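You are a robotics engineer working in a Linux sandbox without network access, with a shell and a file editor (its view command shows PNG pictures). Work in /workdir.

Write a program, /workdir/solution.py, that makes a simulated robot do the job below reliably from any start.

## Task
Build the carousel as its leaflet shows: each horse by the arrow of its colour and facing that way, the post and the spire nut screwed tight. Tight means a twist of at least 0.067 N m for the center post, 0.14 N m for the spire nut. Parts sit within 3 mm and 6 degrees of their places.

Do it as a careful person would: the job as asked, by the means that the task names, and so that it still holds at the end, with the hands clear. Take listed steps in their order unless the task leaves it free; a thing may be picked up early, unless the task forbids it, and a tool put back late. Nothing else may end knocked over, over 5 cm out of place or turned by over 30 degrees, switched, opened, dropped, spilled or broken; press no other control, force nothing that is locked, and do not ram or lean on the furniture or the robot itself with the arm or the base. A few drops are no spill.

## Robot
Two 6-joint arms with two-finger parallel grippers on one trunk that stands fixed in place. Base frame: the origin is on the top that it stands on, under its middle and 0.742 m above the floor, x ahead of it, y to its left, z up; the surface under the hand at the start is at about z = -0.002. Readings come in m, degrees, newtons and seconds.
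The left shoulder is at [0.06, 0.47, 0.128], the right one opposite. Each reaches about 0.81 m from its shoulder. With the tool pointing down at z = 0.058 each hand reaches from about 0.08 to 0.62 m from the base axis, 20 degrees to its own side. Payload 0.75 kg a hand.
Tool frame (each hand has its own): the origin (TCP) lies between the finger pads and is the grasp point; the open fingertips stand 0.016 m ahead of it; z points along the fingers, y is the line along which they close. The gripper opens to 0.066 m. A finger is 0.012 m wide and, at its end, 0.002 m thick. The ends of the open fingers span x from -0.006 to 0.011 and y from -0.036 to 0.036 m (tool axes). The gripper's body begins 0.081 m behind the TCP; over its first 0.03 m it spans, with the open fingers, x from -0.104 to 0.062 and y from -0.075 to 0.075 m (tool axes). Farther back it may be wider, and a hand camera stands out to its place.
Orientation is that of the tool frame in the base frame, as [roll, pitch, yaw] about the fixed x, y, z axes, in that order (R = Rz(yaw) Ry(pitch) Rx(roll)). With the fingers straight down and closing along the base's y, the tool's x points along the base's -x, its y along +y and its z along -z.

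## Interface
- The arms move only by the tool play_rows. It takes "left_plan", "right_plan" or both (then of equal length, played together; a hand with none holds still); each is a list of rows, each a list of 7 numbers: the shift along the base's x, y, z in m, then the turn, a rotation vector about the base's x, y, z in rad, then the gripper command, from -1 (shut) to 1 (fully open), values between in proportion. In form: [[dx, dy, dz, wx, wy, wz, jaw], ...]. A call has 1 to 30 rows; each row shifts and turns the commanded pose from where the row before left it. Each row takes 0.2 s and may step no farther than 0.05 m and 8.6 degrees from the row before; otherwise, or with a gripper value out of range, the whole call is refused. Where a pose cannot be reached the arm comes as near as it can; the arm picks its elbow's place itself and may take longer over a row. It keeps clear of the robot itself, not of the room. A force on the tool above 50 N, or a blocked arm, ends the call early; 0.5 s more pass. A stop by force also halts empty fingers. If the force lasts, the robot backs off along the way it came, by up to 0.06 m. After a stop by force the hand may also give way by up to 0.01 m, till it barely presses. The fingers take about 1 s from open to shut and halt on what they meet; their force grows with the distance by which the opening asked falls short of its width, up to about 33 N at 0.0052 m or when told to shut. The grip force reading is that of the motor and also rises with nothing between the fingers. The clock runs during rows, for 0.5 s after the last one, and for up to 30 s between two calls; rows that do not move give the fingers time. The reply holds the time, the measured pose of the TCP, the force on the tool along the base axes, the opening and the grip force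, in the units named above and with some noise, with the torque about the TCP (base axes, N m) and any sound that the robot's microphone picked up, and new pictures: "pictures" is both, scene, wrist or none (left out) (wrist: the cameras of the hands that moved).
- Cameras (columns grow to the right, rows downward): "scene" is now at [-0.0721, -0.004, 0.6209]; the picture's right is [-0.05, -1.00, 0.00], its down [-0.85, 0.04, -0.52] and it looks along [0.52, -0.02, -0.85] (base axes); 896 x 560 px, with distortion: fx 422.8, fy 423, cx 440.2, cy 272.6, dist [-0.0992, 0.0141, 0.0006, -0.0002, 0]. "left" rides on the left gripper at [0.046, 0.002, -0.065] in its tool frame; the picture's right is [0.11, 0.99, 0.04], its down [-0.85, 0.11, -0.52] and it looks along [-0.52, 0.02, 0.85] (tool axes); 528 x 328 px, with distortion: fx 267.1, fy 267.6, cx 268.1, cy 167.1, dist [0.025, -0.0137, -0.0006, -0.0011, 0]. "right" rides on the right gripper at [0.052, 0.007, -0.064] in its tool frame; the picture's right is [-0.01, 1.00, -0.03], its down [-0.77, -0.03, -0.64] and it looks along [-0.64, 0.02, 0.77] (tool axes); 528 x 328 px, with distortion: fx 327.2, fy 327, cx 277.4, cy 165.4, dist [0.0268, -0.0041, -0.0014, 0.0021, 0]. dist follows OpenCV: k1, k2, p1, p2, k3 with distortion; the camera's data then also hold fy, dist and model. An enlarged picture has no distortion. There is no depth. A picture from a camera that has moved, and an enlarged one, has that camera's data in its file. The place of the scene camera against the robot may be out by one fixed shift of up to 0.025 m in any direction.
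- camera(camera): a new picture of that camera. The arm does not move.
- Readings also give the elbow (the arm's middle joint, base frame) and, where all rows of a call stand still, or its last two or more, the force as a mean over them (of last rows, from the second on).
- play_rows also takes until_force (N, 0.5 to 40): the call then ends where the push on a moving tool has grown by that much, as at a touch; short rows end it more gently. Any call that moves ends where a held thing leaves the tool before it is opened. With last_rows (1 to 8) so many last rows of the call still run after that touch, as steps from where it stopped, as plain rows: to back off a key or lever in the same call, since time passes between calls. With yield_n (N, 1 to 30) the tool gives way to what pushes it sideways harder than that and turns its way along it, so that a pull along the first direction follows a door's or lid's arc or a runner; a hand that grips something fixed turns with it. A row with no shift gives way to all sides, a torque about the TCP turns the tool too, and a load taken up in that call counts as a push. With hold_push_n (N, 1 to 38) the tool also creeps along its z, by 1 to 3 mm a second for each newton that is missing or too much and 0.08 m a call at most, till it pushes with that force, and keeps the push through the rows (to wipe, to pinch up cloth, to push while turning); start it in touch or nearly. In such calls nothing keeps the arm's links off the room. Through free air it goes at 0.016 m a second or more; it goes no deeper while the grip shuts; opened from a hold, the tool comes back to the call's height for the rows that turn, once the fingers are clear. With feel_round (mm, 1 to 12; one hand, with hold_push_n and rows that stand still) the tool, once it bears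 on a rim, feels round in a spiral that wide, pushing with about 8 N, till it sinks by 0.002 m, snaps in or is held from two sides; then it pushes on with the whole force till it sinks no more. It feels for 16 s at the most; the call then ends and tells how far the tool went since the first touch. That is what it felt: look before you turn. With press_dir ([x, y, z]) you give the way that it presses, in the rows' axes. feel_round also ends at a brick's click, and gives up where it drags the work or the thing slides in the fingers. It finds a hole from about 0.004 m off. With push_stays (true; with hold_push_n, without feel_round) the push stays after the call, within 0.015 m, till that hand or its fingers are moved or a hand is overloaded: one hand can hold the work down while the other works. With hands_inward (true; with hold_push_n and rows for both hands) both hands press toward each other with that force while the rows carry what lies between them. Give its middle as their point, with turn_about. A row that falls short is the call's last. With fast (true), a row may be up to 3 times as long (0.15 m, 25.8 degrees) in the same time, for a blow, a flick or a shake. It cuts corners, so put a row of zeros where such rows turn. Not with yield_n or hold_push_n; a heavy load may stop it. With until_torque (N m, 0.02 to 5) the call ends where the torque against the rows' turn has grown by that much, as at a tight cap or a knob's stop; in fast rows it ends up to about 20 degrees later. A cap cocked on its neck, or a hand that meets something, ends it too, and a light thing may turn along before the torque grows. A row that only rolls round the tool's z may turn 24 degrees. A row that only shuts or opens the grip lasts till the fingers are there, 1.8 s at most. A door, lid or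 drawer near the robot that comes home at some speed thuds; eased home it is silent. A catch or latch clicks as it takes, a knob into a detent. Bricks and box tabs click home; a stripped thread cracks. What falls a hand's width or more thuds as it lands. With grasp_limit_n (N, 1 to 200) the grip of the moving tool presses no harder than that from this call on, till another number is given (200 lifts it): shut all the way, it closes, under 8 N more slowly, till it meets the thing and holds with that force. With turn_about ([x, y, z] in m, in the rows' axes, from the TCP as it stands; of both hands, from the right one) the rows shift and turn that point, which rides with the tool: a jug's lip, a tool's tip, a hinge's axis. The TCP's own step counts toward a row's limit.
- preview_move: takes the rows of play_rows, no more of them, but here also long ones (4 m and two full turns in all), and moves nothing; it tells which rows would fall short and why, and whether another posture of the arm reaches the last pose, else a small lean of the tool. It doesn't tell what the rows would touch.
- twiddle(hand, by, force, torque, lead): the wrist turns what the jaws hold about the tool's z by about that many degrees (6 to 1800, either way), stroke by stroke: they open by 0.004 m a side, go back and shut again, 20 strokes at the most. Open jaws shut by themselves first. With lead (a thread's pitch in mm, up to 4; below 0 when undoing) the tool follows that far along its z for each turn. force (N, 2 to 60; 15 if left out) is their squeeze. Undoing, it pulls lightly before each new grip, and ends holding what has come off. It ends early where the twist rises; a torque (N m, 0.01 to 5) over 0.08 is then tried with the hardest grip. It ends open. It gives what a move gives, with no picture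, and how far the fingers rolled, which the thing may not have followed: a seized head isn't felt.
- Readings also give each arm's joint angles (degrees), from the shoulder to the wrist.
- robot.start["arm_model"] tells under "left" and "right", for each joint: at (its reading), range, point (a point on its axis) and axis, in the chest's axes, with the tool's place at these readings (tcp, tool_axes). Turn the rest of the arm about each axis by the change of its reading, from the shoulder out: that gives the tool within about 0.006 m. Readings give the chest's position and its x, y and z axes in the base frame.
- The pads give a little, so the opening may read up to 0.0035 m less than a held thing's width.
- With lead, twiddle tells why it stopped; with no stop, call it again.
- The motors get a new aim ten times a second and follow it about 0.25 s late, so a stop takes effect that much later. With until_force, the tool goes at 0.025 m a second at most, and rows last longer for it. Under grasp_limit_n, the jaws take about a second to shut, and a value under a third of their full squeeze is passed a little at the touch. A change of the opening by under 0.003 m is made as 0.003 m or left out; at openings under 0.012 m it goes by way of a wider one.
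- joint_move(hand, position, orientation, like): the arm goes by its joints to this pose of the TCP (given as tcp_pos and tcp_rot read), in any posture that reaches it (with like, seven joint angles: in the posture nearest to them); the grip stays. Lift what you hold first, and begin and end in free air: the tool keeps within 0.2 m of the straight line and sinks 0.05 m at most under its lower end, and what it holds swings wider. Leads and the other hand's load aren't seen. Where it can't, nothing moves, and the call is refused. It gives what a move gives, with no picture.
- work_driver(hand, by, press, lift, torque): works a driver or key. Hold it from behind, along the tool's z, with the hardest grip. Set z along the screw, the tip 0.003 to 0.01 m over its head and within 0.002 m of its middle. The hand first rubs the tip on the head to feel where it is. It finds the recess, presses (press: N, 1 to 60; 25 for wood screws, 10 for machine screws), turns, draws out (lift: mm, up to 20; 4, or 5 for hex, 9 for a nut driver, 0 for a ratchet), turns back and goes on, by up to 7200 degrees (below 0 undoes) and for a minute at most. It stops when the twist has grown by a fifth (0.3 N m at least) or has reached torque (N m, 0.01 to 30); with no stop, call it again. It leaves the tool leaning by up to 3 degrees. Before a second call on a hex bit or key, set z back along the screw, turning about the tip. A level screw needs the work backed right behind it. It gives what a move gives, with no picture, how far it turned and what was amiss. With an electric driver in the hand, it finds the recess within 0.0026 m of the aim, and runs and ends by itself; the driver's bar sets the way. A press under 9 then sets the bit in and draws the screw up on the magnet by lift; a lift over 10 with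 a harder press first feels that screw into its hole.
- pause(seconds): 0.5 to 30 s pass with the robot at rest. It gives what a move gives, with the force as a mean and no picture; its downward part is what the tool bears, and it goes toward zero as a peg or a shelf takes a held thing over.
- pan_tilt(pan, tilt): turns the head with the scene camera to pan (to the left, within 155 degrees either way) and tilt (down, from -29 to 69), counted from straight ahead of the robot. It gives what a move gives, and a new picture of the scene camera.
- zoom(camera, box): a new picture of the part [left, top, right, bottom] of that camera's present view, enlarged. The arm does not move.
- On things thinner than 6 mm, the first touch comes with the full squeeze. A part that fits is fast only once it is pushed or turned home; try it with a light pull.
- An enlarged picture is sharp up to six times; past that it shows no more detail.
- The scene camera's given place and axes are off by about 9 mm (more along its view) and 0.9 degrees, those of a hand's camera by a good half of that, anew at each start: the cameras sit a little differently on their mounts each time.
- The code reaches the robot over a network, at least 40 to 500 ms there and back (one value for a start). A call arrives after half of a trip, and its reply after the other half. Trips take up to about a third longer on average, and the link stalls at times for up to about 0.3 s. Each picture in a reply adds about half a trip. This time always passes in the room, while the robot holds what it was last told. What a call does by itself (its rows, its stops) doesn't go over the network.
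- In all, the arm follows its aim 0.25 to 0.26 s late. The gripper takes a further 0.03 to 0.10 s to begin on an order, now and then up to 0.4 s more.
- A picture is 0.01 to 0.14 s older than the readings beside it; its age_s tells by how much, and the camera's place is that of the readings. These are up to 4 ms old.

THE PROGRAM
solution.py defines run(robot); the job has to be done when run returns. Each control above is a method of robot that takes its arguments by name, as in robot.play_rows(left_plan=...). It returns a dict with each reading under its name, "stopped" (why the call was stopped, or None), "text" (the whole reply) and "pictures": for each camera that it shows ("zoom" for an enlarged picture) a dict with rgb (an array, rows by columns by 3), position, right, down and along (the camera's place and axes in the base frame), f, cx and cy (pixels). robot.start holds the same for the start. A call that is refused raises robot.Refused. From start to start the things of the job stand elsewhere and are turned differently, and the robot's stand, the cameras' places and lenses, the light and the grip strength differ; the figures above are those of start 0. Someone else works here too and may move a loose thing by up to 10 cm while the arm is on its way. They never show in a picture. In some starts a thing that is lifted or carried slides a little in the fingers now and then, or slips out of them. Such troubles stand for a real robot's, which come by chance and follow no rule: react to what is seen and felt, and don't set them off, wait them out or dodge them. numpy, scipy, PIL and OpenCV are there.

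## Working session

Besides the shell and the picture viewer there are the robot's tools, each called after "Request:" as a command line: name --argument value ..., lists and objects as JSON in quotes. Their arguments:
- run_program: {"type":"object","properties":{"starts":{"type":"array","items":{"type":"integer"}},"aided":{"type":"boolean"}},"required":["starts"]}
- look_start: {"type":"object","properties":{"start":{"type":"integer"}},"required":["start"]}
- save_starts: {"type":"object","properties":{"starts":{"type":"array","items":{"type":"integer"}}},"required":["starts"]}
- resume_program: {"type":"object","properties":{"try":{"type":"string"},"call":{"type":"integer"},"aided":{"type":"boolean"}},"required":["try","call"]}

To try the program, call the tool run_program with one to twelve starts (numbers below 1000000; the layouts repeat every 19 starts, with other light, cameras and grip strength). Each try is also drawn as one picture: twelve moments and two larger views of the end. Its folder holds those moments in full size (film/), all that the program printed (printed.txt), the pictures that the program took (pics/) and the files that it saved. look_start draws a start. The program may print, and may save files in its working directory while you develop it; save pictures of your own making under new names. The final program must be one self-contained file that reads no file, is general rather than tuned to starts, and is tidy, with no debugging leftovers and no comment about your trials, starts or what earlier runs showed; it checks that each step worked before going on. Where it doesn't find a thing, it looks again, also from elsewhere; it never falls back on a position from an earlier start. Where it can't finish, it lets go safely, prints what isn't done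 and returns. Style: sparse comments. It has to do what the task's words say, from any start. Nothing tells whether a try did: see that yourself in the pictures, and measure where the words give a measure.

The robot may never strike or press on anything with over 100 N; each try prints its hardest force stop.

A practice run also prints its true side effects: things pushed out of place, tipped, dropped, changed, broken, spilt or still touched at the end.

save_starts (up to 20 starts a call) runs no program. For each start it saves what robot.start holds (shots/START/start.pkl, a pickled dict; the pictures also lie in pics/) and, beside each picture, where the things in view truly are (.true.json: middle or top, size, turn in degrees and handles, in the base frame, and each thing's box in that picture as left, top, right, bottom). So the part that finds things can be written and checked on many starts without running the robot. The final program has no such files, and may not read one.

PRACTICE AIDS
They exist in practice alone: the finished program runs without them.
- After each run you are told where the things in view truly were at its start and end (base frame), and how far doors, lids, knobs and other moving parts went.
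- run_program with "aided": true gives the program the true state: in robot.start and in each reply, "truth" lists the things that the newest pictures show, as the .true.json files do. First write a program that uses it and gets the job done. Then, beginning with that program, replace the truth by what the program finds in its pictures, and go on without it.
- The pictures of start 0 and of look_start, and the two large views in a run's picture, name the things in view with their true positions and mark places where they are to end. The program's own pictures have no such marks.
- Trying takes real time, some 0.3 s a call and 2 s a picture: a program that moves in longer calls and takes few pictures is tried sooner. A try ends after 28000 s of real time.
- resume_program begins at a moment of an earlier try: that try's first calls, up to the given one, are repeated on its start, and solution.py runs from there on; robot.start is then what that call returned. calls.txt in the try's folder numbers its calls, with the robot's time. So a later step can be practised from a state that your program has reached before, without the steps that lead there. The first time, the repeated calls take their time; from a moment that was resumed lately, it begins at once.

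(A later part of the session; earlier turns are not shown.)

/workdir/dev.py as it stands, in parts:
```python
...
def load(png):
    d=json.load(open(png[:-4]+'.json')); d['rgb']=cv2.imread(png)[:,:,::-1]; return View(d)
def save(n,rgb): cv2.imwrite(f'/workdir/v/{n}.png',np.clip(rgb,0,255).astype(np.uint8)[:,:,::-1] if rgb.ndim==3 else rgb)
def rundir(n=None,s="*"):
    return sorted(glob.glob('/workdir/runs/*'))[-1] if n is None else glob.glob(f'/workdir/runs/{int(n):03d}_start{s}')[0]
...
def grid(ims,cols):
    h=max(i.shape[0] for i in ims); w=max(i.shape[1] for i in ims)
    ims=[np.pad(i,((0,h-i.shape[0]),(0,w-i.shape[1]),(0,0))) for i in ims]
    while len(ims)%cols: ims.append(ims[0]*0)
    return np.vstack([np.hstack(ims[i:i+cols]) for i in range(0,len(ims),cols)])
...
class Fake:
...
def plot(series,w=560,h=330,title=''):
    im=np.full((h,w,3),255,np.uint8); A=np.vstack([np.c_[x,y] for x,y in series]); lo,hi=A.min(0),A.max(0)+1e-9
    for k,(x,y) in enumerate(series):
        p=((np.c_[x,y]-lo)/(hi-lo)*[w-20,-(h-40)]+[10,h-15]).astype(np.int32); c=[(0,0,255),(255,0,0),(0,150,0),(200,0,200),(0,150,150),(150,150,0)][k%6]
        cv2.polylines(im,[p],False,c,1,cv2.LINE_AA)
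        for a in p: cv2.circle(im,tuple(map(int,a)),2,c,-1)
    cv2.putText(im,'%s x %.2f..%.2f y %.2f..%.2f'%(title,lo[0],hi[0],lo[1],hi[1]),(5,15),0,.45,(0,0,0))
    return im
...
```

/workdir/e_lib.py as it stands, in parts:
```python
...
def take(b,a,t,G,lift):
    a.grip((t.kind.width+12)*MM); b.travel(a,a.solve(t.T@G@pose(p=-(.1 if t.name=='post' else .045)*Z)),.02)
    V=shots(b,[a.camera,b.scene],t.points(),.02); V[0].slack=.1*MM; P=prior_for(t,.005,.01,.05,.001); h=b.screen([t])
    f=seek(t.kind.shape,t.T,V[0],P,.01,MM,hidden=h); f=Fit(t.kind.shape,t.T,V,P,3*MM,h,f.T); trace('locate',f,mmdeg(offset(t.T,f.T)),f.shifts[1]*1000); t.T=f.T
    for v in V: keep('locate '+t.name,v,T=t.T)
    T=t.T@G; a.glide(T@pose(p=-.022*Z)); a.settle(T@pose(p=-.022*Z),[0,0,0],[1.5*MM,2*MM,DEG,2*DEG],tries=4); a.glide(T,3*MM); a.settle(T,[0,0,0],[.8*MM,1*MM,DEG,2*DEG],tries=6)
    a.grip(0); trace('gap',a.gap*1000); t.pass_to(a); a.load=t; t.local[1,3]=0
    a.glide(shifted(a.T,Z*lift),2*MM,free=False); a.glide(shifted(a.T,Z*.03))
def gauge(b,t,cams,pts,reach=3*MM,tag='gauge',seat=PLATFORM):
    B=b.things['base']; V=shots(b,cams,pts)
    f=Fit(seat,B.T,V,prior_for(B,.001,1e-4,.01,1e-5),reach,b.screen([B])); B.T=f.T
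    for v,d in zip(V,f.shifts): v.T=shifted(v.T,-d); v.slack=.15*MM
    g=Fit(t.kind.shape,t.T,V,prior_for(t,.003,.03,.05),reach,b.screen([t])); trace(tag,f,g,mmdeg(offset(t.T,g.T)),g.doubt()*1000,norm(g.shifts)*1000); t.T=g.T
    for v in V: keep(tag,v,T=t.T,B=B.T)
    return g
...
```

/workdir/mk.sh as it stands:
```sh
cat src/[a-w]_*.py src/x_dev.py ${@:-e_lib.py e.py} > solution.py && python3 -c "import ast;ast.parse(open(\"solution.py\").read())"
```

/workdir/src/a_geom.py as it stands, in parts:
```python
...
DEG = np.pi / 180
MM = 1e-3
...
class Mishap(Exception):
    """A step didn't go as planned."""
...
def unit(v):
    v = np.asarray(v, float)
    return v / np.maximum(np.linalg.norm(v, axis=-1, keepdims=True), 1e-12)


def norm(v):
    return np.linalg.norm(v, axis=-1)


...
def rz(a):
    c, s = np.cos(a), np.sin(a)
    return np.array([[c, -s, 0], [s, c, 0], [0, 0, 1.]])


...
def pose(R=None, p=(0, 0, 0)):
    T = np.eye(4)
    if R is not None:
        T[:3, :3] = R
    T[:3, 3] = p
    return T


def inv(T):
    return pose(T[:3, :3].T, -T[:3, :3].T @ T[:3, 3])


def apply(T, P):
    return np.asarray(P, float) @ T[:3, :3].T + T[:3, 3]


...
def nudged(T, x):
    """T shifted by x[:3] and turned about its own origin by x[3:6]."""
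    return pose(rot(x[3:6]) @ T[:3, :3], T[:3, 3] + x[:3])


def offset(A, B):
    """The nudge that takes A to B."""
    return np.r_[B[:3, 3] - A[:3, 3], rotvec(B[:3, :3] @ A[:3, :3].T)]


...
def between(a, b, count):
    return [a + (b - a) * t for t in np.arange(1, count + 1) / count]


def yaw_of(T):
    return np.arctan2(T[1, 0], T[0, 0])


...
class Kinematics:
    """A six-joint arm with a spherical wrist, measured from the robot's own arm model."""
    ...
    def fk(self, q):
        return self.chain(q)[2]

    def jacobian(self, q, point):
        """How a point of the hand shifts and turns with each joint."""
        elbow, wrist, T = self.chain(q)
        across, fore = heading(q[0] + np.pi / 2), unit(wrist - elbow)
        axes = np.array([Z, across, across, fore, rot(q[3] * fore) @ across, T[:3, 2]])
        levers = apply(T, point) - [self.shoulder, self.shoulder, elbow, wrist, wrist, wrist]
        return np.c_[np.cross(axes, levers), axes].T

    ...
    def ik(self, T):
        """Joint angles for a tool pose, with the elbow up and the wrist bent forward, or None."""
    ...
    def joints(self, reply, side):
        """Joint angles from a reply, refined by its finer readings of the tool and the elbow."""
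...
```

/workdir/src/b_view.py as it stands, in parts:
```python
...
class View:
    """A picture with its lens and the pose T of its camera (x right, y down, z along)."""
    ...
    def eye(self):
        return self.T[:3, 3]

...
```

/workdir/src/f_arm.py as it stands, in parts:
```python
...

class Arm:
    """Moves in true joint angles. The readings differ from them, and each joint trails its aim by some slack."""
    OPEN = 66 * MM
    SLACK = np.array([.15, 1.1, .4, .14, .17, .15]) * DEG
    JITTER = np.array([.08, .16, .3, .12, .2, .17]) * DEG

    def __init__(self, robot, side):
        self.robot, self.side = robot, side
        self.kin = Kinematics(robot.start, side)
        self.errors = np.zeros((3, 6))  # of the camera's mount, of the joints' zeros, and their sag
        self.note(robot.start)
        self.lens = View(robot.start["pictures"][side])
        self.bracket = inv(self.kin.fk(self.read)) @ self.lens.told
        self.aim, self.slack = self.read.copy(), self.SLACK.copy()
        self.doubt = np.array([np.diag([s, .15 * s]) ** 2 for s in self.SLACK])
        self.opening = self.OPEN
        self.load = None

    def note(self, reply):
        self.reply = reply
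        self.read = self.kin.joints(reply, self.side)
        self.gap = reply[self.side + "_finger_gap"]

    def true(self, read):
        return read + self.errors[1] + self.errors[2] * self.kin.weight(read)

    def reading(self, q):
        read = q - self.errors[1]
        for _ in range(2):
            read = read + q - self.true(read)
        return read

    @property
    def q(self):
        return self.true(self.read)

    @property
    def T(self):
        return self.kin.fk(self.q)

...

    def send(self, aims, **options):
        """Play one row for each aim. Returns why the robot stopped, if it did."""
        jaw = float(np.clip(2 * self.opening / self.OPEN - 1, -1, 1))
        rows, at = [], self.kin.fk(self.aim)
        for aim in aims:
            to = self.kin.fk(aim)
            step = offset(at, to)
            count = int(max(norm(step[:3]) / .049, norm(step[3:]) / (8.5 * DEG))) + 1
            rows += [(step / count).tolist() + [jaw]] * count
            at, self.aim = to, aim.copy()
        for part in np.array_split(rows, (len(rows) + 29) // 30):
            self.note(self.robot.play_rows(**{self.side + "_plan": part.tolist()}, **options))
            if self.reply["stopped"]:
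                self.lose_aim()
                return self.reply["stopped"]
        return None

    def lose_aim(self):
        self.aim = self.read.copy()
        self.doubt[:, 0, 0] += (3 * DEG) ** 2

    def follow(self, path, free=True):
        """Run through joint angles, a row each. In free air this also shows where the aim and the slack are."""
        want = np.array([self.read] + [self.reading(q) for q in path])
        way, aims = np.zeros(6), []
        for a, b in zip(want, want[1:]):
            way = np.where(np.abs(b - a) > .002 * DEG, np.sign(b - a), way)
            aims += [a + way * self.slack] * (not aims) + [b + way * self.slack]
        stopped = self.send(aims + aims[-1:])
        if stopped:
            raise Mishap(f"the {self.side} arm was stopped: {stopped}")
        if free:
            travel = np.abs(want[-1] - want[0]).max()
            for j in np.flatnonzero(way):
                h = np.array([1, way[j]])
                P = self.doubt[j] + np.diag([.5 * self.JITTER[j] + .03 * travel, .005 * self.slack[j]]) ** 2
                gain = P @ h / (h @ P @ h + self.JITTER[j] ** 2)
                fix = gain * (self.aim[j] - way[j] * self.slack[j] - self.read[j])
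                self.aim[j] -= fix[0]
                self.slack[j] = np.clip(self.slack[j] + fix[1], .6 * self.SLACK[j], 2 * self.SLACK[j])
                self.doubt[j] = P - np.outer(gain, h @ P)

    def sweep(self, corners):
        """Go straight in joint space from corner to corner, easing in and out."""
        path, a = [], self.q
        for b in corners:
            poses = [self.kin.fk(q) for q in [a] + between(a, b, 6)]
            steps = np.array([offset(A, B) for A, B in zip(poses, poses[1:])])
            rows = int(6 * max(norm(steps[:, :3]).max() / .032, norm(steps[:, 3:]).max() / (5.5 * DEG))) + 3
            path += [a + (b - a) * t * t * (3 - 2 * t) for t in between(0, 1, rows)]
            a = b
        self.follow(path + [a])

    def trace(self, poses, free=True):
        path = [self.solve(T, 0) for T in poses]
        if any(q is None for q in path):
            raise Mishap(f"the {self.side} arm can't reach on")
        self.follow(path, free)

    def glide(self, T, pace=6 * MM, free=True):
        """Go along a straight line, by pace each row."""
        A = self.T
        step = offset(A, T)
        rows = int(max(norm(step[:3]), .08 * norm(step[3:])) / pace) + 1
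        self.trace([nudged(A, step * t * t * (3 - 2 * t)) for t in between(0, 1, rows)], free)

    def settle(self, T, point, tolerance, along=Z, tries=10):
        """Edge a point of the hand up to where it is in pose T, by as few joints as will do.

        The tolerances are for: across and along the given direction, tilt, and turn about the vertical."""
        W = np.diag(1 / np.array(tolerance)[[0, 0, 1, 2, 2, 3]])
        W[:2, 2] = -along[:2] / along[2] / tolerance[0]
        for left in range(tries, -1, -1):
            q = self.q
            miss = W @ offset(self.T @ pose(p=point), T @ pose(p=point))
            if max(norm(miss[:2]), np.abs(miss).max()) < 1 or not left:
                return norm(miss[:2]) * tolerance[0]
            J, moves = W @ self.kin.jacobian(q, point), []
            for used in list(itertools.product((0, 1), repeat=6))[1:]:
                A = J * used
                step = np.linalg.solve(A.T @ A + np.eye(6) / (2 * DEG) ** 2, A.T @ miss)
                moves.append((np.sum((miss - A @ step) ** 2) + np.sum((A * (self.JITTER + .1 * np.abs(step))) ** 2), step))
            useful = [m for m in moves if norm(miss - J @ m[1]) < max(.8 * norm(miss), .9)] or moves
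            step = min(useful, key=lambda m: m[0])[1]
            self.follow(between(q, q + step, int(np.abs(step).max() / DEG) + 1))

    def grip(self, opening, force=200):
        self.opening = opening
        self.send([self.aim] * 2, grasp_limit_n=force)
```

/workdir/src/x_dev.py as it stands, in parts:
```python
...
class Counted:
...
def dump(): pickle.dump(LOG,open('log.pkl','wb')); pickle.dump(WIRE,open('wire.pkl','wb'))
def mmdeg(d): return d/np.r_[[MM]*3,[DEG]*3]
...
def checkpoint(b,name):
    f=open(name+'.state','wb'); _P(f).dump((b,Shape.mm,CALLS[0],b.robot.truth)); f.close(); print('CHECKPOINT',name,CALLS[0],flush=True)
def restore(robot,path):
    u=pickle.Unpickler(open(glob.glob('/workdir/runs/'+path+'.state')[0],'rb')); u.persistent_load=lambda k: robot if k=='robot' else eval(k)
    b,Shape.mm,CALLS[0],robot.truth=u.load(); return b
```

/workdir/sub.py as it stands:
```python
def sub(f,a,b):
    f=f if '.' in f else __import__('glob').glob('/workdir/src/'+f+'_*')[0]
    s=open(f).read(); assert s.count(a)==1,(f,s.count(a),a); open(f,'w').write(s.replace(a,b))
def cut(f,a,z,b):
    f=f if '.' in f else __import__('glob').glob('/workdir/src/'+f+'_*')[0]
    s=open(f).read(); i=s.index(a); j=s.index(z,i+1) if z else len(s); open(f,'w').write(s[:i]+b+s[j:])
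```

View /workdir/v/a.png

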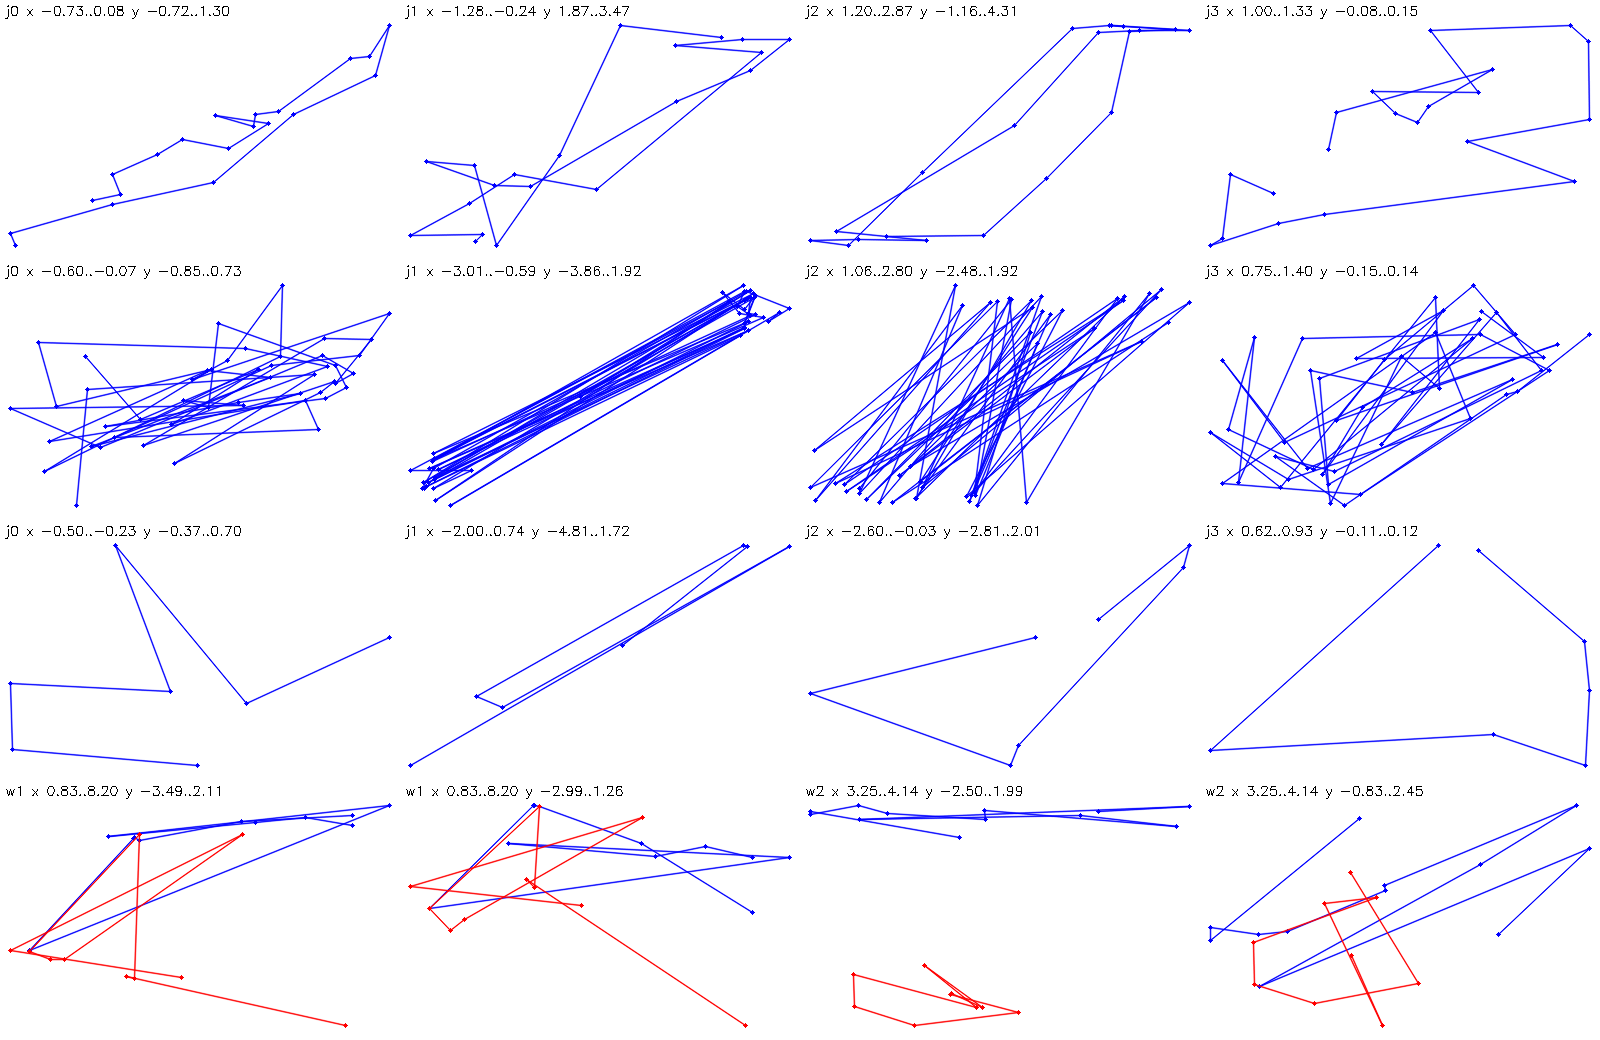

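```bash
cd /workdir && cat > t.py <<'E'
from dev import *
F=Fake(0); k=Kinematics(F.start,'left'); s='left'
KP=np.array([2.7,2.3,5,.75,2.1,.3])/DEG
def series(runs):
    out=[]; a=k.joints(F.start,s)
    for n in runs:
        for name,kw,r in pickle.load(open(rundir(n)+'/wire.pkl','rb')):
            if s+'_plan' in kw:
                C=C0=k.fk(a)
                for row in kw[s+'_plan']: C=nudged(C,np.array(row[:6]))
                q=k.joints(r,s); J=k.jacobian(q,[0,0,-k.hand]); f=np.array(r.get(s+'_mean force',r[s+'_force'])); m=np.array(r[s+'_torque'])
                tau=-J.T@np.r_[f,m]; a=q+tau/KP
                out.append((mmdeg(offset(C0,C)),mmdeg(offset(C,k.fk(a))),tau,len(kw[s+'_plan'])))
    return [np.array(x) for x in zip(*out)]
ims=[]
for runs in ((14,15),(14,16)):
    c,e,tau,n=[x[35:] for x in series(runs)]
    print(e.std(0),[round(np.corrcoef(e[1:,j],e[:-1,j])[0,1],2) for j in range(6)],[round(np.polyfit(c[:,j],e[:,j],1)[0],3) for j in range(6)])
    cs=np.cumsum(e,0); ims+=[plot([(np.arange(len(e)),cs[:,j]) for j in js],800,300) for js in((0,1,2),(3,4,5))]
c,e,tau,n=series((14,))
for x in zip(n,c,e,tau): print(*x)
save('a',grid(ims,2))
E
python3 t.py
```

```text
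 ** On entry to DLASCL parameter number  4 had an illegal value
 ** On entry to DLASCL parameter number  4 had an illegal value
 ** On entry to DLASCL parameter number  4 had an illegal value
 ** On entry to DLASCL parameter number  4 had an illegal value
 ** On entry to DLASCL parameter number  5 had an illegal value
 ** On entry to DLASCL parameter number  4 had an illegal value
numpy/lib/_polynomial_impl.py:674: RuntimeWarning: invalid value encountered in divide
  lhs /= scale
Traceback (most recent call last):
  File "/workdir/t.py", line 18, in <module>
    print(e.std(0),[round(np.corrcoef(e[1:,j],e[:-1,j])[0,1],2) for j in range(6)],[round(np.polyfit(c[:,j],e[:,j],1)[0],3) for j in range(6)])
                                                                                          ~~~~~~~~~~^^^^^^^^^^^^^^^^^
numpy.linalg.LinAlgError: SVD did not converge in Linear Least Squares
```

View /workdir/v/a.png

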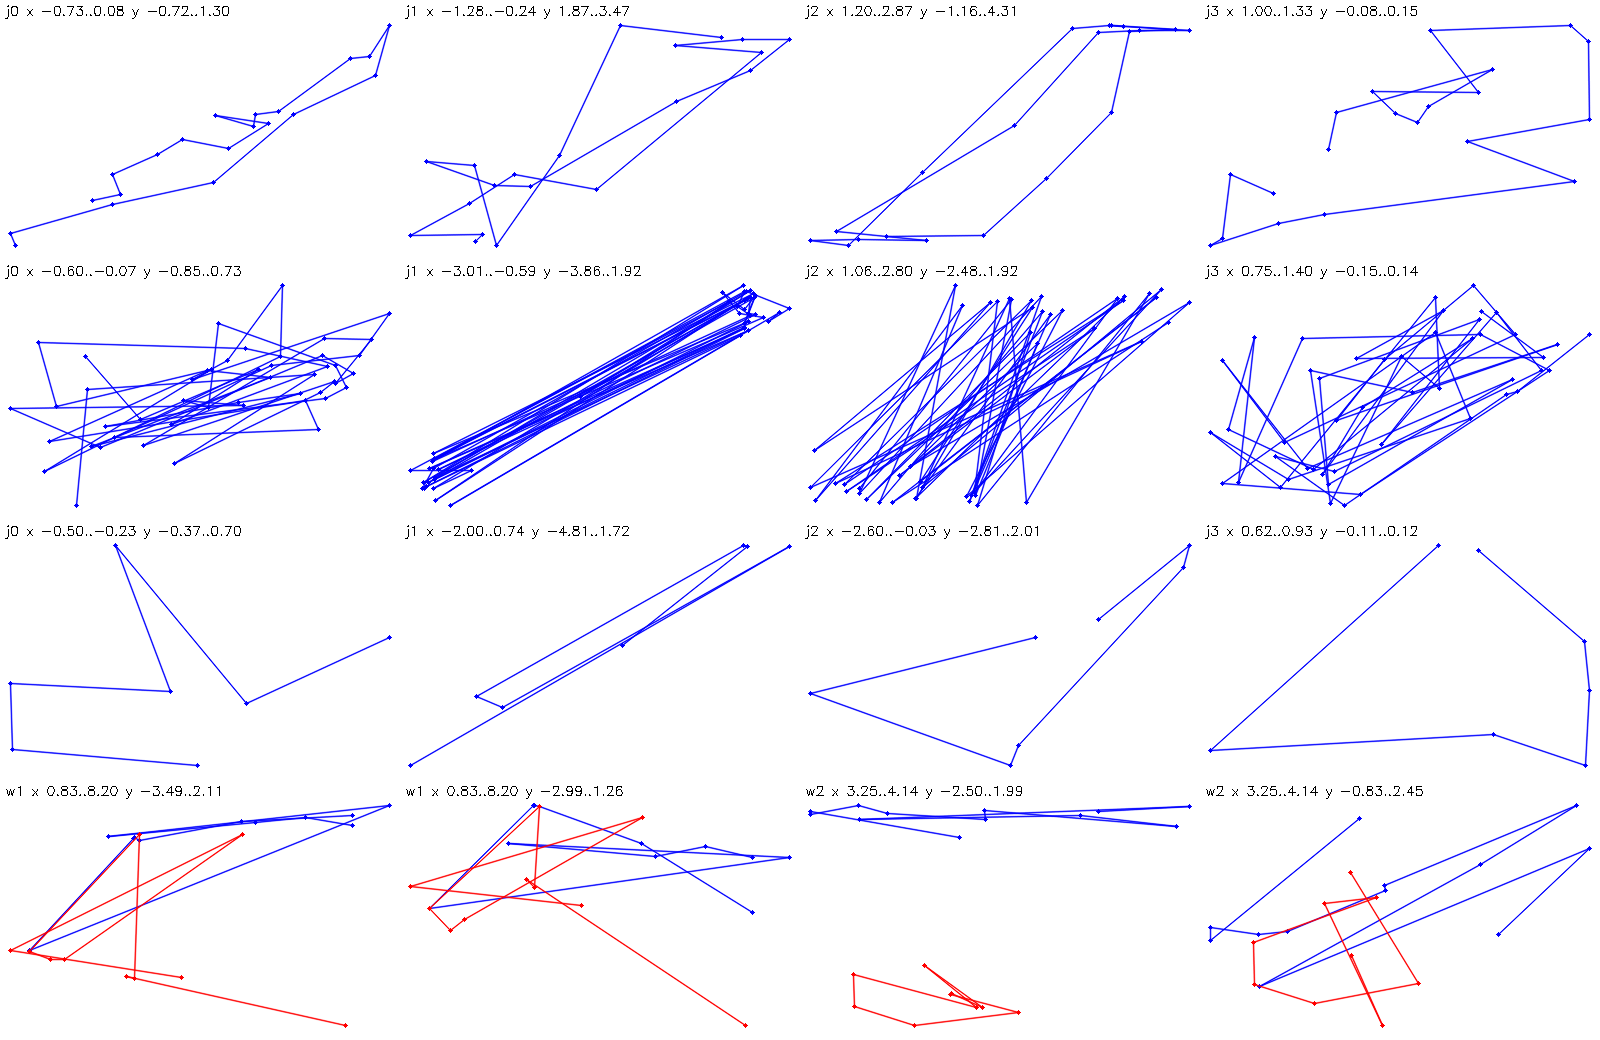

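```bash
cd /workdir && cat > e.py <<'E'
def run(robot):
    r=Counted(robot); g=np.random.default_rng(3)
    try:
        for n,size in ((1,.01),(6,.01),(1,1.),(6,1.),(1,4.),(6,4.),(2,12.)):
            at=np.zeros((2,6))
            for i in range(20):
                to=g.normal(size=(2,6))*size*np.r_[MM,MM,2*MM,[.1*DEG]*3]; d=(to-at)/n; at=to
                r.play_rows(**{s+'_plan':[list(map(float,d[j]))+[1.]]*n+[[0.]*6+[1.]]*3 for j,s in enumerate(('left','right'))})
    finally: dump()
E
sh mk.sh
```

```text
(no output)
```

Request:
run_program --starts '[0,5]' --aided true

```text
start 0: the program ran to its end; ended at 256 s after 140 calls; force stops 0; side effects: none; picture: runs/018_start0/film.png
truly, at the start (base frame, m): carousel base middle [0.336, 0.009, 0.034], turned -102.0 degrees; white carousel horse middle [0.153, 0.357, 0.056], turned 9.0 degrees; blue carousel horse middle [0.183, 0.171, 0.056], turned 9.0 degrees; yellow carousel horse middle [0.161, 0.311, 0.056], turned 9.0 degrees; black carousel horse middle [0.19, 0.124, 0.056], turned 9.0 degrees; pink carousel horse middle [0.168, 0.264, 0.056], turned 9.0 degrees; green carousel horse middle [0.175, 0.217, 0.056], turned 9.0 degrees; mirror drum middle [0.35, 0.308, 0.051], turned -136.0 degrees; ceiling disc middle [0.325, -0.194, 0.015], turned -78.0 degrees; striped canopy middle [0.317, -0.417, 0.021], turned 33.0 degrees; canopy collar middle [0.494, -0.195, 0.004], turned 9.0 degrees; center post middle [0.289, 0.183, 0.093], turned 150.0 degrees; spire nut middle [0.469, -0.127, 0.009], turned 145.0 degrees; post holder middle [0.289, 0.183, 0.014], turned -92.0 degrees; horse holder middle [0.17, 0.24, 0.008], turned -81.0 degrees; carousel leaflet middle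 [0.632, -0.068, 0.127], turned -80.0 degrees
truly, at the end (base frame, m): carousel base middle [0.336, 0.009, 0.034], turned -102.0 degrees; white carousel horse middle [0.153, 0.357, 0.056], turned 9.0 degrees; blue carousel horse middle [0.183, 0.171, 0.056], turned 9.0 degrees; yellow carousel horse middle [0.161, 0.311, 0.056], turned 9.0 degrees; black carousel horse middle [0.19, 0.124, 0.056], turned 9.0 degrees; pink carousel horse middle [0.168, 0.264, 0.056], turned 9.0 degrees; green carousel horse middle [0.175, 0.217, 0.056], turned 9.0 degrees; mirror drum middle [0.35, 0.308, 0.051], turned -136.0 degrees; ceiling disc middle [0.325, -0.194, 0.015], turned -78.0 degrees; striped canopy middle [0.317, -0.417, 0.021], turned 33.0 degrees; canopy collar middle [0.494, -0.195, 0.004], turned 9.0 degrees; center post middle [0.289, 0.183, 0.093], turned 150.0 degrees; spire nut middle [0.469, -0.127, 0.009], turned 145.0 degrees; post holder middle [0.289, 0.183, 0.014], turned -92.0 degrees; horse holder middle [0.17, 0.24, 0.008], turned -81.0 degrees; carousel leaflet middle [0.632, -0.068, 0.127], turned -80.0 degrees

start 5: the program ran to its end; ended at 261 s after 140 calls; force stops 0; side effects: none; picture: runs/018_start5/film.png
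truly, at the start (base frame, m): carousel base middle [0.323, -0.043, 0.03], turned -85.0 degrees; white carousel horse middle [0.28, 0.321, 0.052], turned -9.0 degrees; blue carousel horse middle [0.252, 0.14, 0.052], turned -12.0 degrees; yellow carousel horse middle [0.266, 0.23, 0.052], turned -9.0 degrees; black carousel horse middle [0.259, 0.185, 0.052], turned -9.0 degrees; pink carousel horse middle [0.246, 0.095, 0.052], turned -9.0 degrees; green carousel horse middle [0.273, 0.276, 0.052], turned -9.0 degrees; mirror drum middle [0.382, -0.174, 0.047], turned 51.0 degrees; ceiling disc middle [0.259, -0.483, 0.012], turned -93.0 degrees; striped canopy middle [0.171, -0.236, 0.017], turned -61.0 degrees; canopy collar middle [0.254, -0.34, 0.001], turned 137.0 degrees; center post middle [0.434, 0.094, 0.087], turned -143.0 degrees; spire nut middle [0.312, -0.187, 0.006], turned 36.0 degrees; horse holder middle [0.261, 0.208, 0.004], turned -99.0 degrees; post holder middle [0.434, 0.094, 0.01], turned -103.0 degrees; carousel leaflet middle [0.604, -0.036, 0.133], turned -98.0 degrees
truly, at the end (base frame, m): carousel base middle [0.323, -0.043, 0.03], turned -85.0 degrees; white carousel horse middle [0.28, 0.321, 0.052], turned -9.0 degrees; blue carousel horse middle [0.252, 0.14, 0.052], turned -12.0 degrees; yellow carousel horse middle [0.266, 0.23, 0.052], turned -9.0 degrees; black carousel horse middle [0.259, 0.185, 0.052], turned -9.0 degrees; pink carousel horse middle [0.246, 0.095, 0.052], turned -9.0 degrees; green carousel horse middle [0.273, 0.276, 0.052], turned -9.0 degrees; mirror drum middle [0.382, -0.174, 0.047], turned 51.0 degrees; ceiling disc middle [0.259, -0.483, 0.012], turned -93.0 degrees; striped canopy middle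 [0.171, -0.236, 0.017], turned -61.0 degrees; canopy collar middle [0.254, -0.34, 0.001], turned 137.0 degrees; center post middle [0.434, 0.094, 0.087], turned -143.0 degrees; spire nut middle [0.312, -0.187, 0.006], turned 36.0 degrees; horse holder middle [0.261, 0.208, 0.004], turned -99.0 degrees; post holder middle [0.434, 0.094, 0.01], turned -103.0 degrees; carousel leaflet middle [0.604, -0.036, 0.133], turned -98.0 degrees
```

```bash
cd /workdir && cat > t.py <<'E'
from dev import *
ims=[]
for st in (0,5):
  for s in ('left','right'):
    F=Fake(st); k=Kinematics(F.start,s); C=k.fk(k.joints(F.start,s)); out=[]
    for name,kw,r in pickle.load(open(rundir(18,st)+'/wire.pkl','rb')):
        for row in kw[s+'_plan']: C=nudged(C,np.array(row[:6]))
        q=k.joints(r,s); J=k.jacobian(q,[0,0,-k.hand]); f=np.array(r.get(s+'_mean force',r[s+'_force'])); m=np.array(r[s+'_torque'])
        out.append((k.ik(C),q,-J.T@np.r_[f,m]))
    c,q,tau=[np.array(x) for x in zip(*out)]
    dd=np.diff(c-q,axis=0)[80:]/DEG; dt=np.diff(tau,axis=0)[80:]; dc=np.sign(np.diff(c,axis=0)[80:])
    kp=(dt*dc).sum(0)/(dd*dc).sum(0); print(st,s,'kp/deg',kp,'hi',np.percentile(tau[80:],88,axis=0),'lo',np.percentile(tau[80:],12,axis=0))
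    KP=np.array([2.7,2.3,5,.75,2.1,.3])/DEG
    e=np.array([mmdeg(offset(k.fk(a),k.fk(b))) for a,b in zip(c,q+tau/KP)])
    if s=='left':
      for i in range(7): print('   ',np.diff(e[20*i:20*i+20],axis=0).std(0),e[20*i:20*i+20].std(0))
    ims+=[plot([(np.arange(len(e)),e[:,j]) for j in js],800,240) for js in((0,1,2),(3,4,5))]
save('a',grid(ims,2))
E
python3 t.py
```

```text
0 left kp/deg [1.91 2.61 4.42 0.5  1.69 0.21] hi [0.28 1.72 1.53 0.13 0.31 0.05] lo [-0.33 -3.24 -2.18 -0.12 -0.32 -0.05]
    [0.22 0.21 0.5  0.06 0.06 0.08] [0.16 0.14 0.31 0.03 0.04 0.07]
    [0.2  0.18 0.27 0.03 0.04 0.13] [0.14 0.11 0.21 0.03 0.03 0.08]
    [0.32 0.53 0.97 0.19 0.16 0.22] [0.41 0.47 0.64 0.12 0.13 0.13]
    [0.5  0.69 1.   0.18 0.15 0.24] [0.47 0.46 0.72 0.13 0.13 0.16]
    [0.64 0.73 1.28 0.21 0.27 0.23] [0.6  0.52 1.07 0.17 0.17 0.16]
    [0.96 0.79 1.6  0.34 0.28 0.22] [0.64 0.62 1.09 0.21 0.22 0.13]
    [1.05 1.32 1.96 0.32 0.2  0.24] [0.85 1.21 1.3  0.22 0.14 0.18]
0 right kp/deg [1.77 2.41 4.   0.65 1.6  0.15] hi [0.3  1.85 1.29 0.12 0.4  0.05] lo [-0.31 -3.52 -1.7  -0.11 -0.4  -0.05]
5 left kp/deg [1.62 2.31 5.02 0.7  1.87 0.13] hi [0.39 1.57 1.53 0.11 0.42 0.05] lo [-0.35 -2.88 -2.09 -0.11 -0.42 -0.04]
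    [0.33 0.18 0.35 0.06 0.03 0.11] [0.26 0.19 0.29 0.05 0.03 0.08]
    [0.16 0.12 0.28 0.04 0.03 0.1 ] [0.12 0.09 0.17 0.03 0.02 0.09]
    [0.74 0.54 1.02 0.19 0.12 0.19] [0.47 0.66 0.91 0.13 0.1  0.12]
    [0.55 0.54 0.9  0.18 0.21 0.21] [0.39 0.39 0.74 0.14 0.14 0.12]
    [0.61 0.95 1.22 0.13 0.15 0.25] [0.61 0.92 1.2  0.1  0.14 0.16]
    [0.68 0.94 1.45 0.3  0.26 0.2 ] [0.73 0.62 1.08 0.18 0.15 0.13]
    [1.34 1.75 1.74 0.23 0.19 0.18] [1.19 1.3  1.24 0.15 0.11 0.15]
5 right kp/deg [1.95 2.33 3.9  0.51 1.59 0.22] hi [0.36 1.53 1.35 0.1  0.41 0.06] lo [-0.34 -3.02 -1.77 -0.08 -0.42 -0.04]
```

View /workdir/v/a.png

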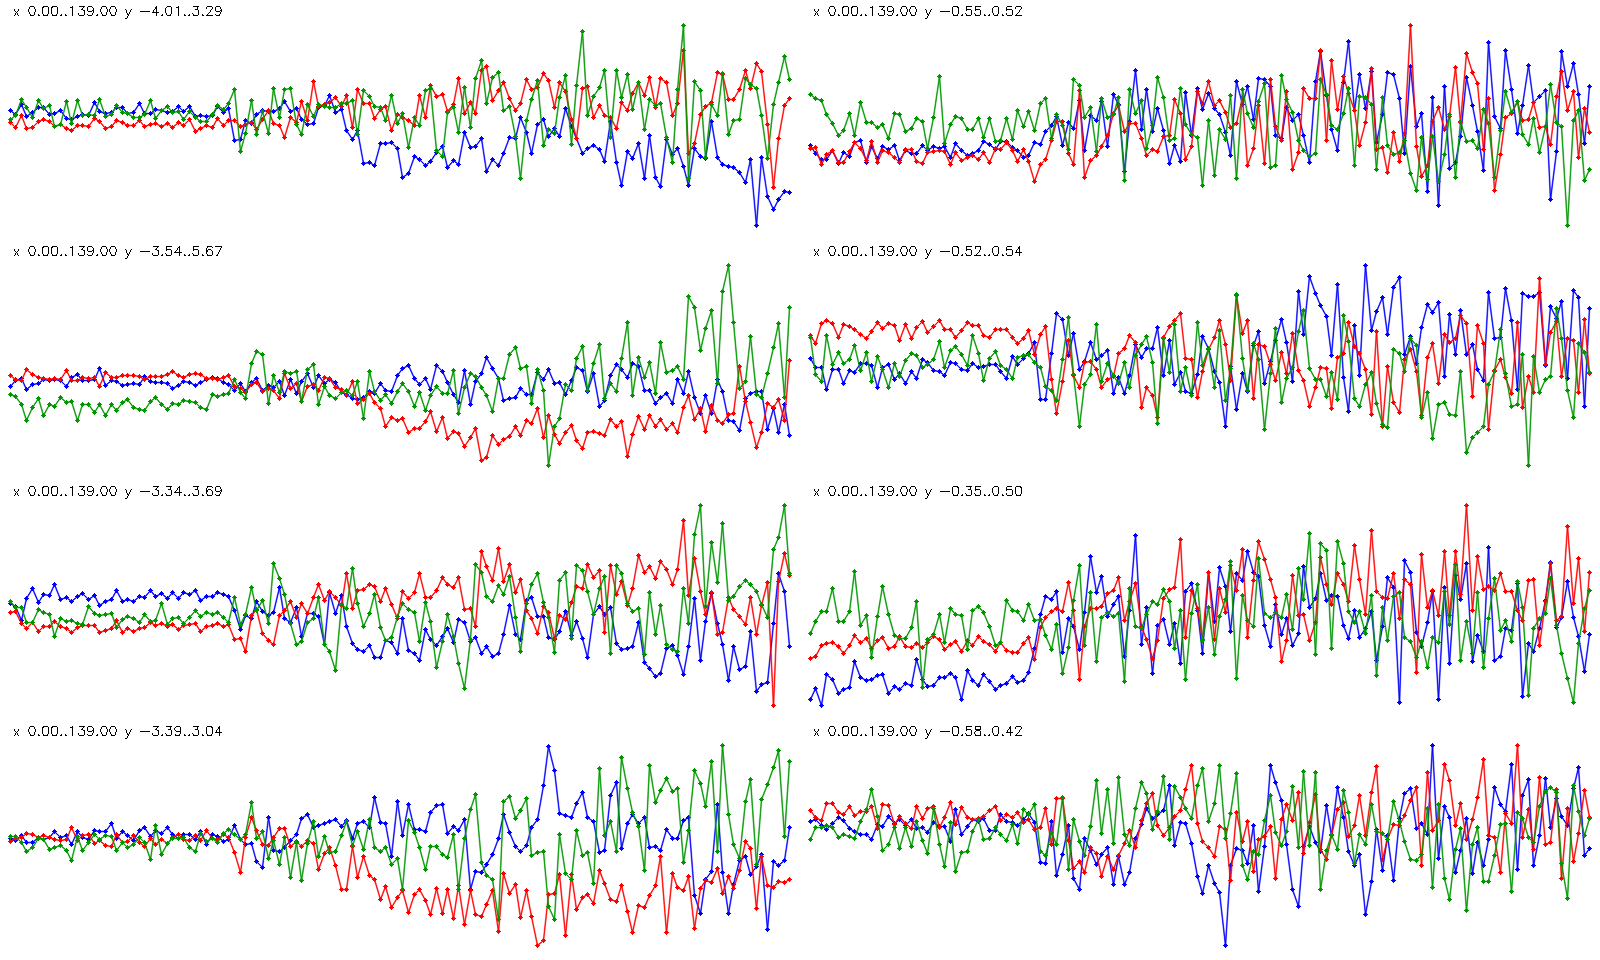

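```bash
cd /workdir && cat > e.py <<'E'
def run(robot):
    r=Counted(robot); g=np.random.default_rng(3)
    try:
        for size,ang in ((.02,.002),(.045,.005),(.09,.01),(.18,.025),(.4,.05)):
            for i in range(10):
                u=unit(g.normal(size=3)) if i%2==0 else -u; d=[np.r_[u*size*MM,0,0,0],np.r_[0,0,0,u*ang*DEG]]; n=25 if size<.1 else 10
                r.play_rows(**{s+'_plan':[list(map(float,d[j]))+[1.]]*n+[[0.]*6+[1.]]*3 for j,s in enumerate(('left','right'))})
    finally: dump()
E
sh mk.sh
cat > t.py <<'E'
from dev import *
KP=np.array([1.85,2.4,4.4,.6,1.7,.18])/DEG
for s in ('left','right'):
    F=Fake(0); k=Kinematics(F.start,s); C=k.fk(k.joints(F.start,s)); out=[]
    for name,kw,r in pickle.load(open(rundir()+'/wire.pkl','rb')):
        for row in kw[s+'_plan']: C=nudged(C,np.array(row[:6]))
        q=k.joints(r,s); J=k.jacobian(q,[0,0,-k.hand]); f=np.array(r.get(s+'_mean force',r[s+'_force'])); m=np.array(r[s+'_torque'])
        out.append((C,k.fk(q-J.T@np.r_[f,m]/KP)))
    dc=np.array([mmdeg(offset(a[0],b[0])) for a,b in zip(out[:1]+out,out)]); da=np.array([mmdeg(offset(a[1],b[1])) for a,b in zip(out[:1]+out,out)])
    for i in range(5):
        c,a=dc[10*i+1:10*i+10],da[10*i+1:10*i+10]; print(s,i,'gain %.2f'%((c*a).sum()/(c*c).sum()),(a-c).std(0))
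E
```

```text
(no output)
```

Request:
run_program --starts '[0]' --aided true

```text
start 0: the program ran to its end; ended at 249 s after 50 calls; force stops 0; side effects: none; picture: runs/019_start0/film.png
truly, at the start (base frame, m): carousel base middle [0.336, 0.009, 0.034], turned -102.0 degrees; white carousel horse middle [0.153, 0.357, 0.056], turned 9.0 degrees; blue carousel horse middle [0.183, 0.171, 0.056], turned 9.0 degrees; yellow carousel horse middle [0.161, 0.311, 0.056], turned 9.0 degrees; black carousel horse middle [0.19, 0.124, 0.056], turned 9.0 degrees; pink carousel horse middle [0.168, 0.264, 0.056], turned 9.0 degrees; green carousel horse middle [0.175, 0.217, 0.056], turned 9.0 degrees; mirror drum middle [0.35, 0.308, 0.051], turned -136.0 degrees; ceiling disc middle [0.325, -0.194, 0.015], turned -78.0 degrees; striped canopy middle [0.317, -0.417, 0.021], turned 33.0 degrees; canopy collar middle [0.494, -0.195, 0.004], turned 9.0 degrees; center post middle [0.289, 0.183, 0.093], turned 150.0 degrees; spire nut middle [0.469, -0.127, 0.009], turned 145.0 degrees; post holder middle [0.289, 0.183, 0.014], turned -92.0 degrees; horse holder middle [0.17, 0.24, 0.008], turned -81.0 degrees; carousel leaflet middle [0.632, -0.068, 0.127], turned -80.0 degrees
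truly, at the end (base frame, m): carousel base middle [0.336, 0.009, 0.034], turned -102.0 degrees; white carousel horse middle [0.153, 0.357, 0.056], turned 9.0 degrees; blue carousel horse middle [0.183, 0.171, 0.056], turned 9.0 degrees; yellow carousel horse middle [0.161, 0.311, 0.056], turned 9.0 degrees; black carousel horse middle [0.19, 0.124, 0.056], turned 9.0 degrees; pink carousel horse middle [0.168, 0.264, 0.056], turned 9.0 degrees; green carousel horse middle [0.175, 0.217, 0.056], turned 9.0 degrees; mirror drum middle [0.35, 0.308, 0.051], turned -136.0 degrees; ceiling disc middle [0.325, -0.194, 0.015], turned -78.0 degrees; striped canopy middle [0.317, -0.417, 0.021], turned 33.0 degrees; canopy collar middle [0.494, -0.195, 0.004], turned 9.0 degrees; center post middle [0.289, 0.183, 0.093], turned 150.0 degrees; spire nut middle [0.469, -0.127, 0.009], turned 145.0 degrees; post holder middle [0.289, 0.183, 0.014], turned -92.0 degrees; horse holder middle [0.17, 0.24, 0.008], turned -81.0 degrees; carousel leaflet middle [0.632, -0.068, 0.127], turned -80.0 degrees
```

```bash
cd /workdir && python3 t.py
```

```text
left 0 gain 0.01 [0.42 0.35 0.21 0.04 0.04 0.15]
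left 1 gain 0.00 [0.82 0.4  0.71 0.02 0.04 0.09]
left 2 gain 0.94 [0.78 0.46 0.69 0.08 0.07 0.21]
left 3 gain 0.87 [0.66 0.25 0.75 0.08 0.08 0.15]
left 4 gain 0.91 [0.75 1.02 0.71 0.08 0.08 0.11]
right 0 gain -0.77 [0.17 0.14 0.22 0.08 0.07 0.19]
right 1 gain -0.04 [0.25 0.2  0.24 0.1  0.07 0.15]
right 2 gain 0.58 [0.94 0.52 0.63 0.16 0.1  0.15]
right 3 gain 0.07 [0.56 0.46 0.62 0.14 0.18 0.15]
right 4 gain 0.75 [0.74 0.55 0.79 0.3  0.25 0.28]
```

```bash
cd /workdir
python3 - <<'E'
from sub import *
cut('f','class Arm:','    def true(','''class Arm:
    """Moves in true joint angles. The readings differ from them, and each joint hangs on its aim like on a spring."""
    OPEN = 66 * MM
    SPRING = np.array([1.85, 2.4, 4.4, .6, 1.7, .18]) / DEG
    FRICTION = np.array([.35, 1.4, 1.3, .11, .37, .05])
    JITTER = np.array([.08, .16, .3, .12, .2, .17]) * DEG

    def __init__(self, robot, side):
        self.robot, self.side = robot, side
        self.kin = Kinematics(robot.start, side)
        self.errors = np.zeros((3, 6))  # of the camera's mount, of the joints' zeros, and their sag
        self.aim, self.doubt = np.zeros(6), 1e6
        self.note(robot.start)
        self.bracket = inv(self.kin.fk(self.read)) @ View(robot.start["pictures"][side]).told
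        heavy = np.array([0, 1, 1, 0, 0, 0])
        self.drags = np.c_[self.FRICTION, .15 * heavy, -.1 * heavy, np.zeros(6)]
        self.drag_doubts = np.array([np.diag([.3 * f, .05 * h, .05 * h, .1 * f]) ** 2 for f, h in zip(self.FRICTION, heavy)])
        self.opening = self.OPEN
        self.load = None

    def note(self, reply):
        self.reply = reply
        self.read = self.kin.joints(reply, self.side)
        self.gap = reply[self.side + "_finger_gap"]
        wrench = np.r_[reply.get(self.side + "_mean force", reply[self.side + "_force"]), reply[self.side + "_torque"]]
        self.torques = -wrench @ self.kin.jacobian(self.read, -self.kin.hand * Z)
        surprise = self.read + self.torques / self.SPRING - self.aim
        self.doubt += max(np.mean((surprise / self.JITTER) ** 2) - 4, 0)
        self.doubt /= self.doubt + 1
        self.aim = self.aim + self.doubt * surprise

''')
cut('f','    def send(','    def sweep(','''    def send(self, aims, **options):
        """Play one row for each aim. Returns why the robot stopped, if it did."""
        jaw = float(np.clip(2 * self.opening / self.OPEN - 1, -1, 1))
        rows, at = [], self.kin.fk(self.aim)
        for aim in aims:
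            to = self.kin.fk(aim)
            step = offset(at, to)
            count = int(max(norm(step[:3]) / .049, norm(step[3:]) / (8.5 * DEG))) + 1
            if np.abs(step[:3]).max() < .08 * MM and np.abs(step[3:]).max() < .02 * DEG:
                step, to = 0 * step, at  # too short to be played, so it goes into the next row
            rows += [(step / count).tolist() + [jaw]] * count
            at = to
        self.doubt += .15 + (np.abs(aims[-1] - self.aim)[:5].max() / (6 * DEG)) ** 2
        self.aim = aims[-1]
        for part in np.array_split(rows, (len(rows) + 29) // 30):
            reply = self.robot.play_rows(**{self.side + "_plan": part.tolist()}, **options)
            if reply["stopped"]:
                self.doubt = 1e6
                break
        self.note(reply)
        return reply["stopped"]

    def drag_terms(self, read, way):
        weight = self.kin.weight(read)
        return np.c_[way, way * np.abs(weight), weight, np.ones(6)]

    def drag(self, read, way):
        """The torques that it takes to move the joints that way through free air."""
        return np.sum(self.drag_terms(read, way) * self.drags, 1)

    def learn_drag(self, way, travel):
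        self.drag_doubts[:, 3, 3] += (self.FRICTION * (.02 + .15 * min(travel, 1))) ** 2
        for j in np.flatnonzero(np.abs(way) > .9):
            h, P = self.drag_terms(self.read, way)[j], self.drag_doubts[j]
            gain = P @ h / (h @ P @ h + (.2 * self.FRICTION[j]) ** 2)
            self.drags[j] += gain * (self.torques[j] - h @ self.drags[j])
            P -= np.outer(gain, h @ P)

    def lead(self, path):
        """Aims that draw the joints along a path against their friction, and the way that each moves at the end."""
        want = np.array([self.read] + [self.reading(q) for q in path])
        firm = np.tanh(np.ptp(want, axis=0) / (.5 * self.JITTER))
        way, aims = np.zeros(6), []
        for a, b in zip(want, want[1:]):
            way = np.where(np.abs(b - a) > .002 * DEG, np.sign(b - a) * firm, way)
            aims += [q + self.drag(q, way) / self.SPRING for q in ([b] if aims else [a, b])]
        return aims, way

    def follow(self, path, free=True):
        """Run through joint angles, a row each."""
        start = self.read
        aims, way = self.lead(path)
        stopped = self.send(aims + 2 * aims[-1:])
        if stopped:
            raise Mishap(f"the {self.side} arm was stopped: {stopped}")
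        if free:
            self.learn_drag(way, norm(self.read - start))

    def relax(self):
        """Take the strain off all joints."""
        self.follow([self.q], free=False)

    def bearing(self, point):
        """How hard a point of the hand presses down."""
        return (self.drag(self.read, np.ones(6)) - self.torques)[1] / self.kin.jacobian(self.q, point)[2, 1]

    def press(self, point, force):
        """Press a point of the hand straight down."""
        levers = -self.kin.jacobian(self.q, point)[2]
        rest = self.read + self.drag(self.read, np.tanh(levers / .1)) / self.SPRING
        aims = [rest] + between(rest, rest + force * levers / self.SPRING, 4)
        self.send(aims + 2 * aims[-1:])

''')
cut('f','    def settle(','    def grip(','''    def settle(self, T, point, across, along, tries=6):
        """Edge a point of the hand up to where it is in pose T, to within so much across and along the vertical."""
        for _ in range(tries):
            miss = apply(T, point) - apply(self.T, point)
            if norm(miss[:2]) < across and abs(miss[2]) < along:
                return
            self.glide(T, 2 * MM)

''')
sub('e_lib.py',"a.settle(T@pose(p=-.022*Z),[0,0,0],[1.5*MM,2*MM,DEG,2*DEG],tries=4); a.glide(T,3*MM); a.settle(T,[0,0,0],[.8*MM,1*MM,DEG,2*DEG],tries=6)","a.settle(T@pose(p=-.022*Z),[0,0,0],1.5*MM,2*MM); a.glide(T,3*MM); a.settle(T,[0,0,0],.8*MM,1*MM)")
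E
cat >> e_lib.py <<'E'
def extra(a): return [l for l in a.reply['text'].split('\n') if not l.startswith(('left','right','chest','head','time'))]
def renew(b):
    for a in b.arms:
        old=dict(a.__dict__); st=b.robot.start; b.robot.start=pickle.load(open('/workdir/shots/0/start.pkl','rb')); a.__init__(b.robot,a.side); b.robot.start=st
        a.__dict__.update({k:v for k,v in old.items() if k not in('doubt',)}); a.doubt=1e6
    r=b.robot.pause(seconds=.5)
    for a in b.arms: a.note(r)
    return b
E
cat > e.py <<'E'
def run(robot):
    try: go(renew(restore(Counted(robot),'017_start0/post')))
    finally: dump()
def go(b):
    a=b.arms[0]; t=b.things['post']; B=b.things['base']; S=B.T; B0=B.T
    cams=[a.camera,b.scene,a.other.camera]
    def at(): return mmdeg(offset(np.eye(4),inv(pose(p=B.T[:3,3]))@t.T@pose(rz(-yaw_of(t.T)))))[:5]
    def st(tag): trace(tag,at(),'bear',a.bearing(t.local[:3,3]),a.torques,extra(a),a.reply['stopped'])
    def to(z,pace=1.5,free=False): a.glide(pose(rz(yaw_of(t.T)),B.T[:3,3]+z*MM*Z)@inv(t.local),pace*MM,free); st('to %g'%z)
    pts=np.vstack([apply(t.T,[[0,0,.04]]),apply(S,[[.06,0,0],[-.06,0,0],[0,.06,0],[0,-.06,0]])])
    for z in (18,15,18,15): to(z,free=True)
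    to(8); a.press(t.local[:3,3],4); st('press')
    gauge(b,t,cams,pts); st('seen'); checkpoint(b,'on')
    for i in range(4):
        a.send([a.aim+np.r_[0,0,0,0,0,k*5*DEG] for k in (1,2,3,4,4,4)]); st('turn')
    gauge(b,t,cams,pts); st('seen')
    a.relax(); st('relax'); a.press(t.local[:3,3],-12); st('pull'); a.relax()
    gauge(b,t,cams,pts); st('seen'); trace(mmdeg(offset(B0,B.T)))
E
sh mk.sh
```

```text
(no output)
```

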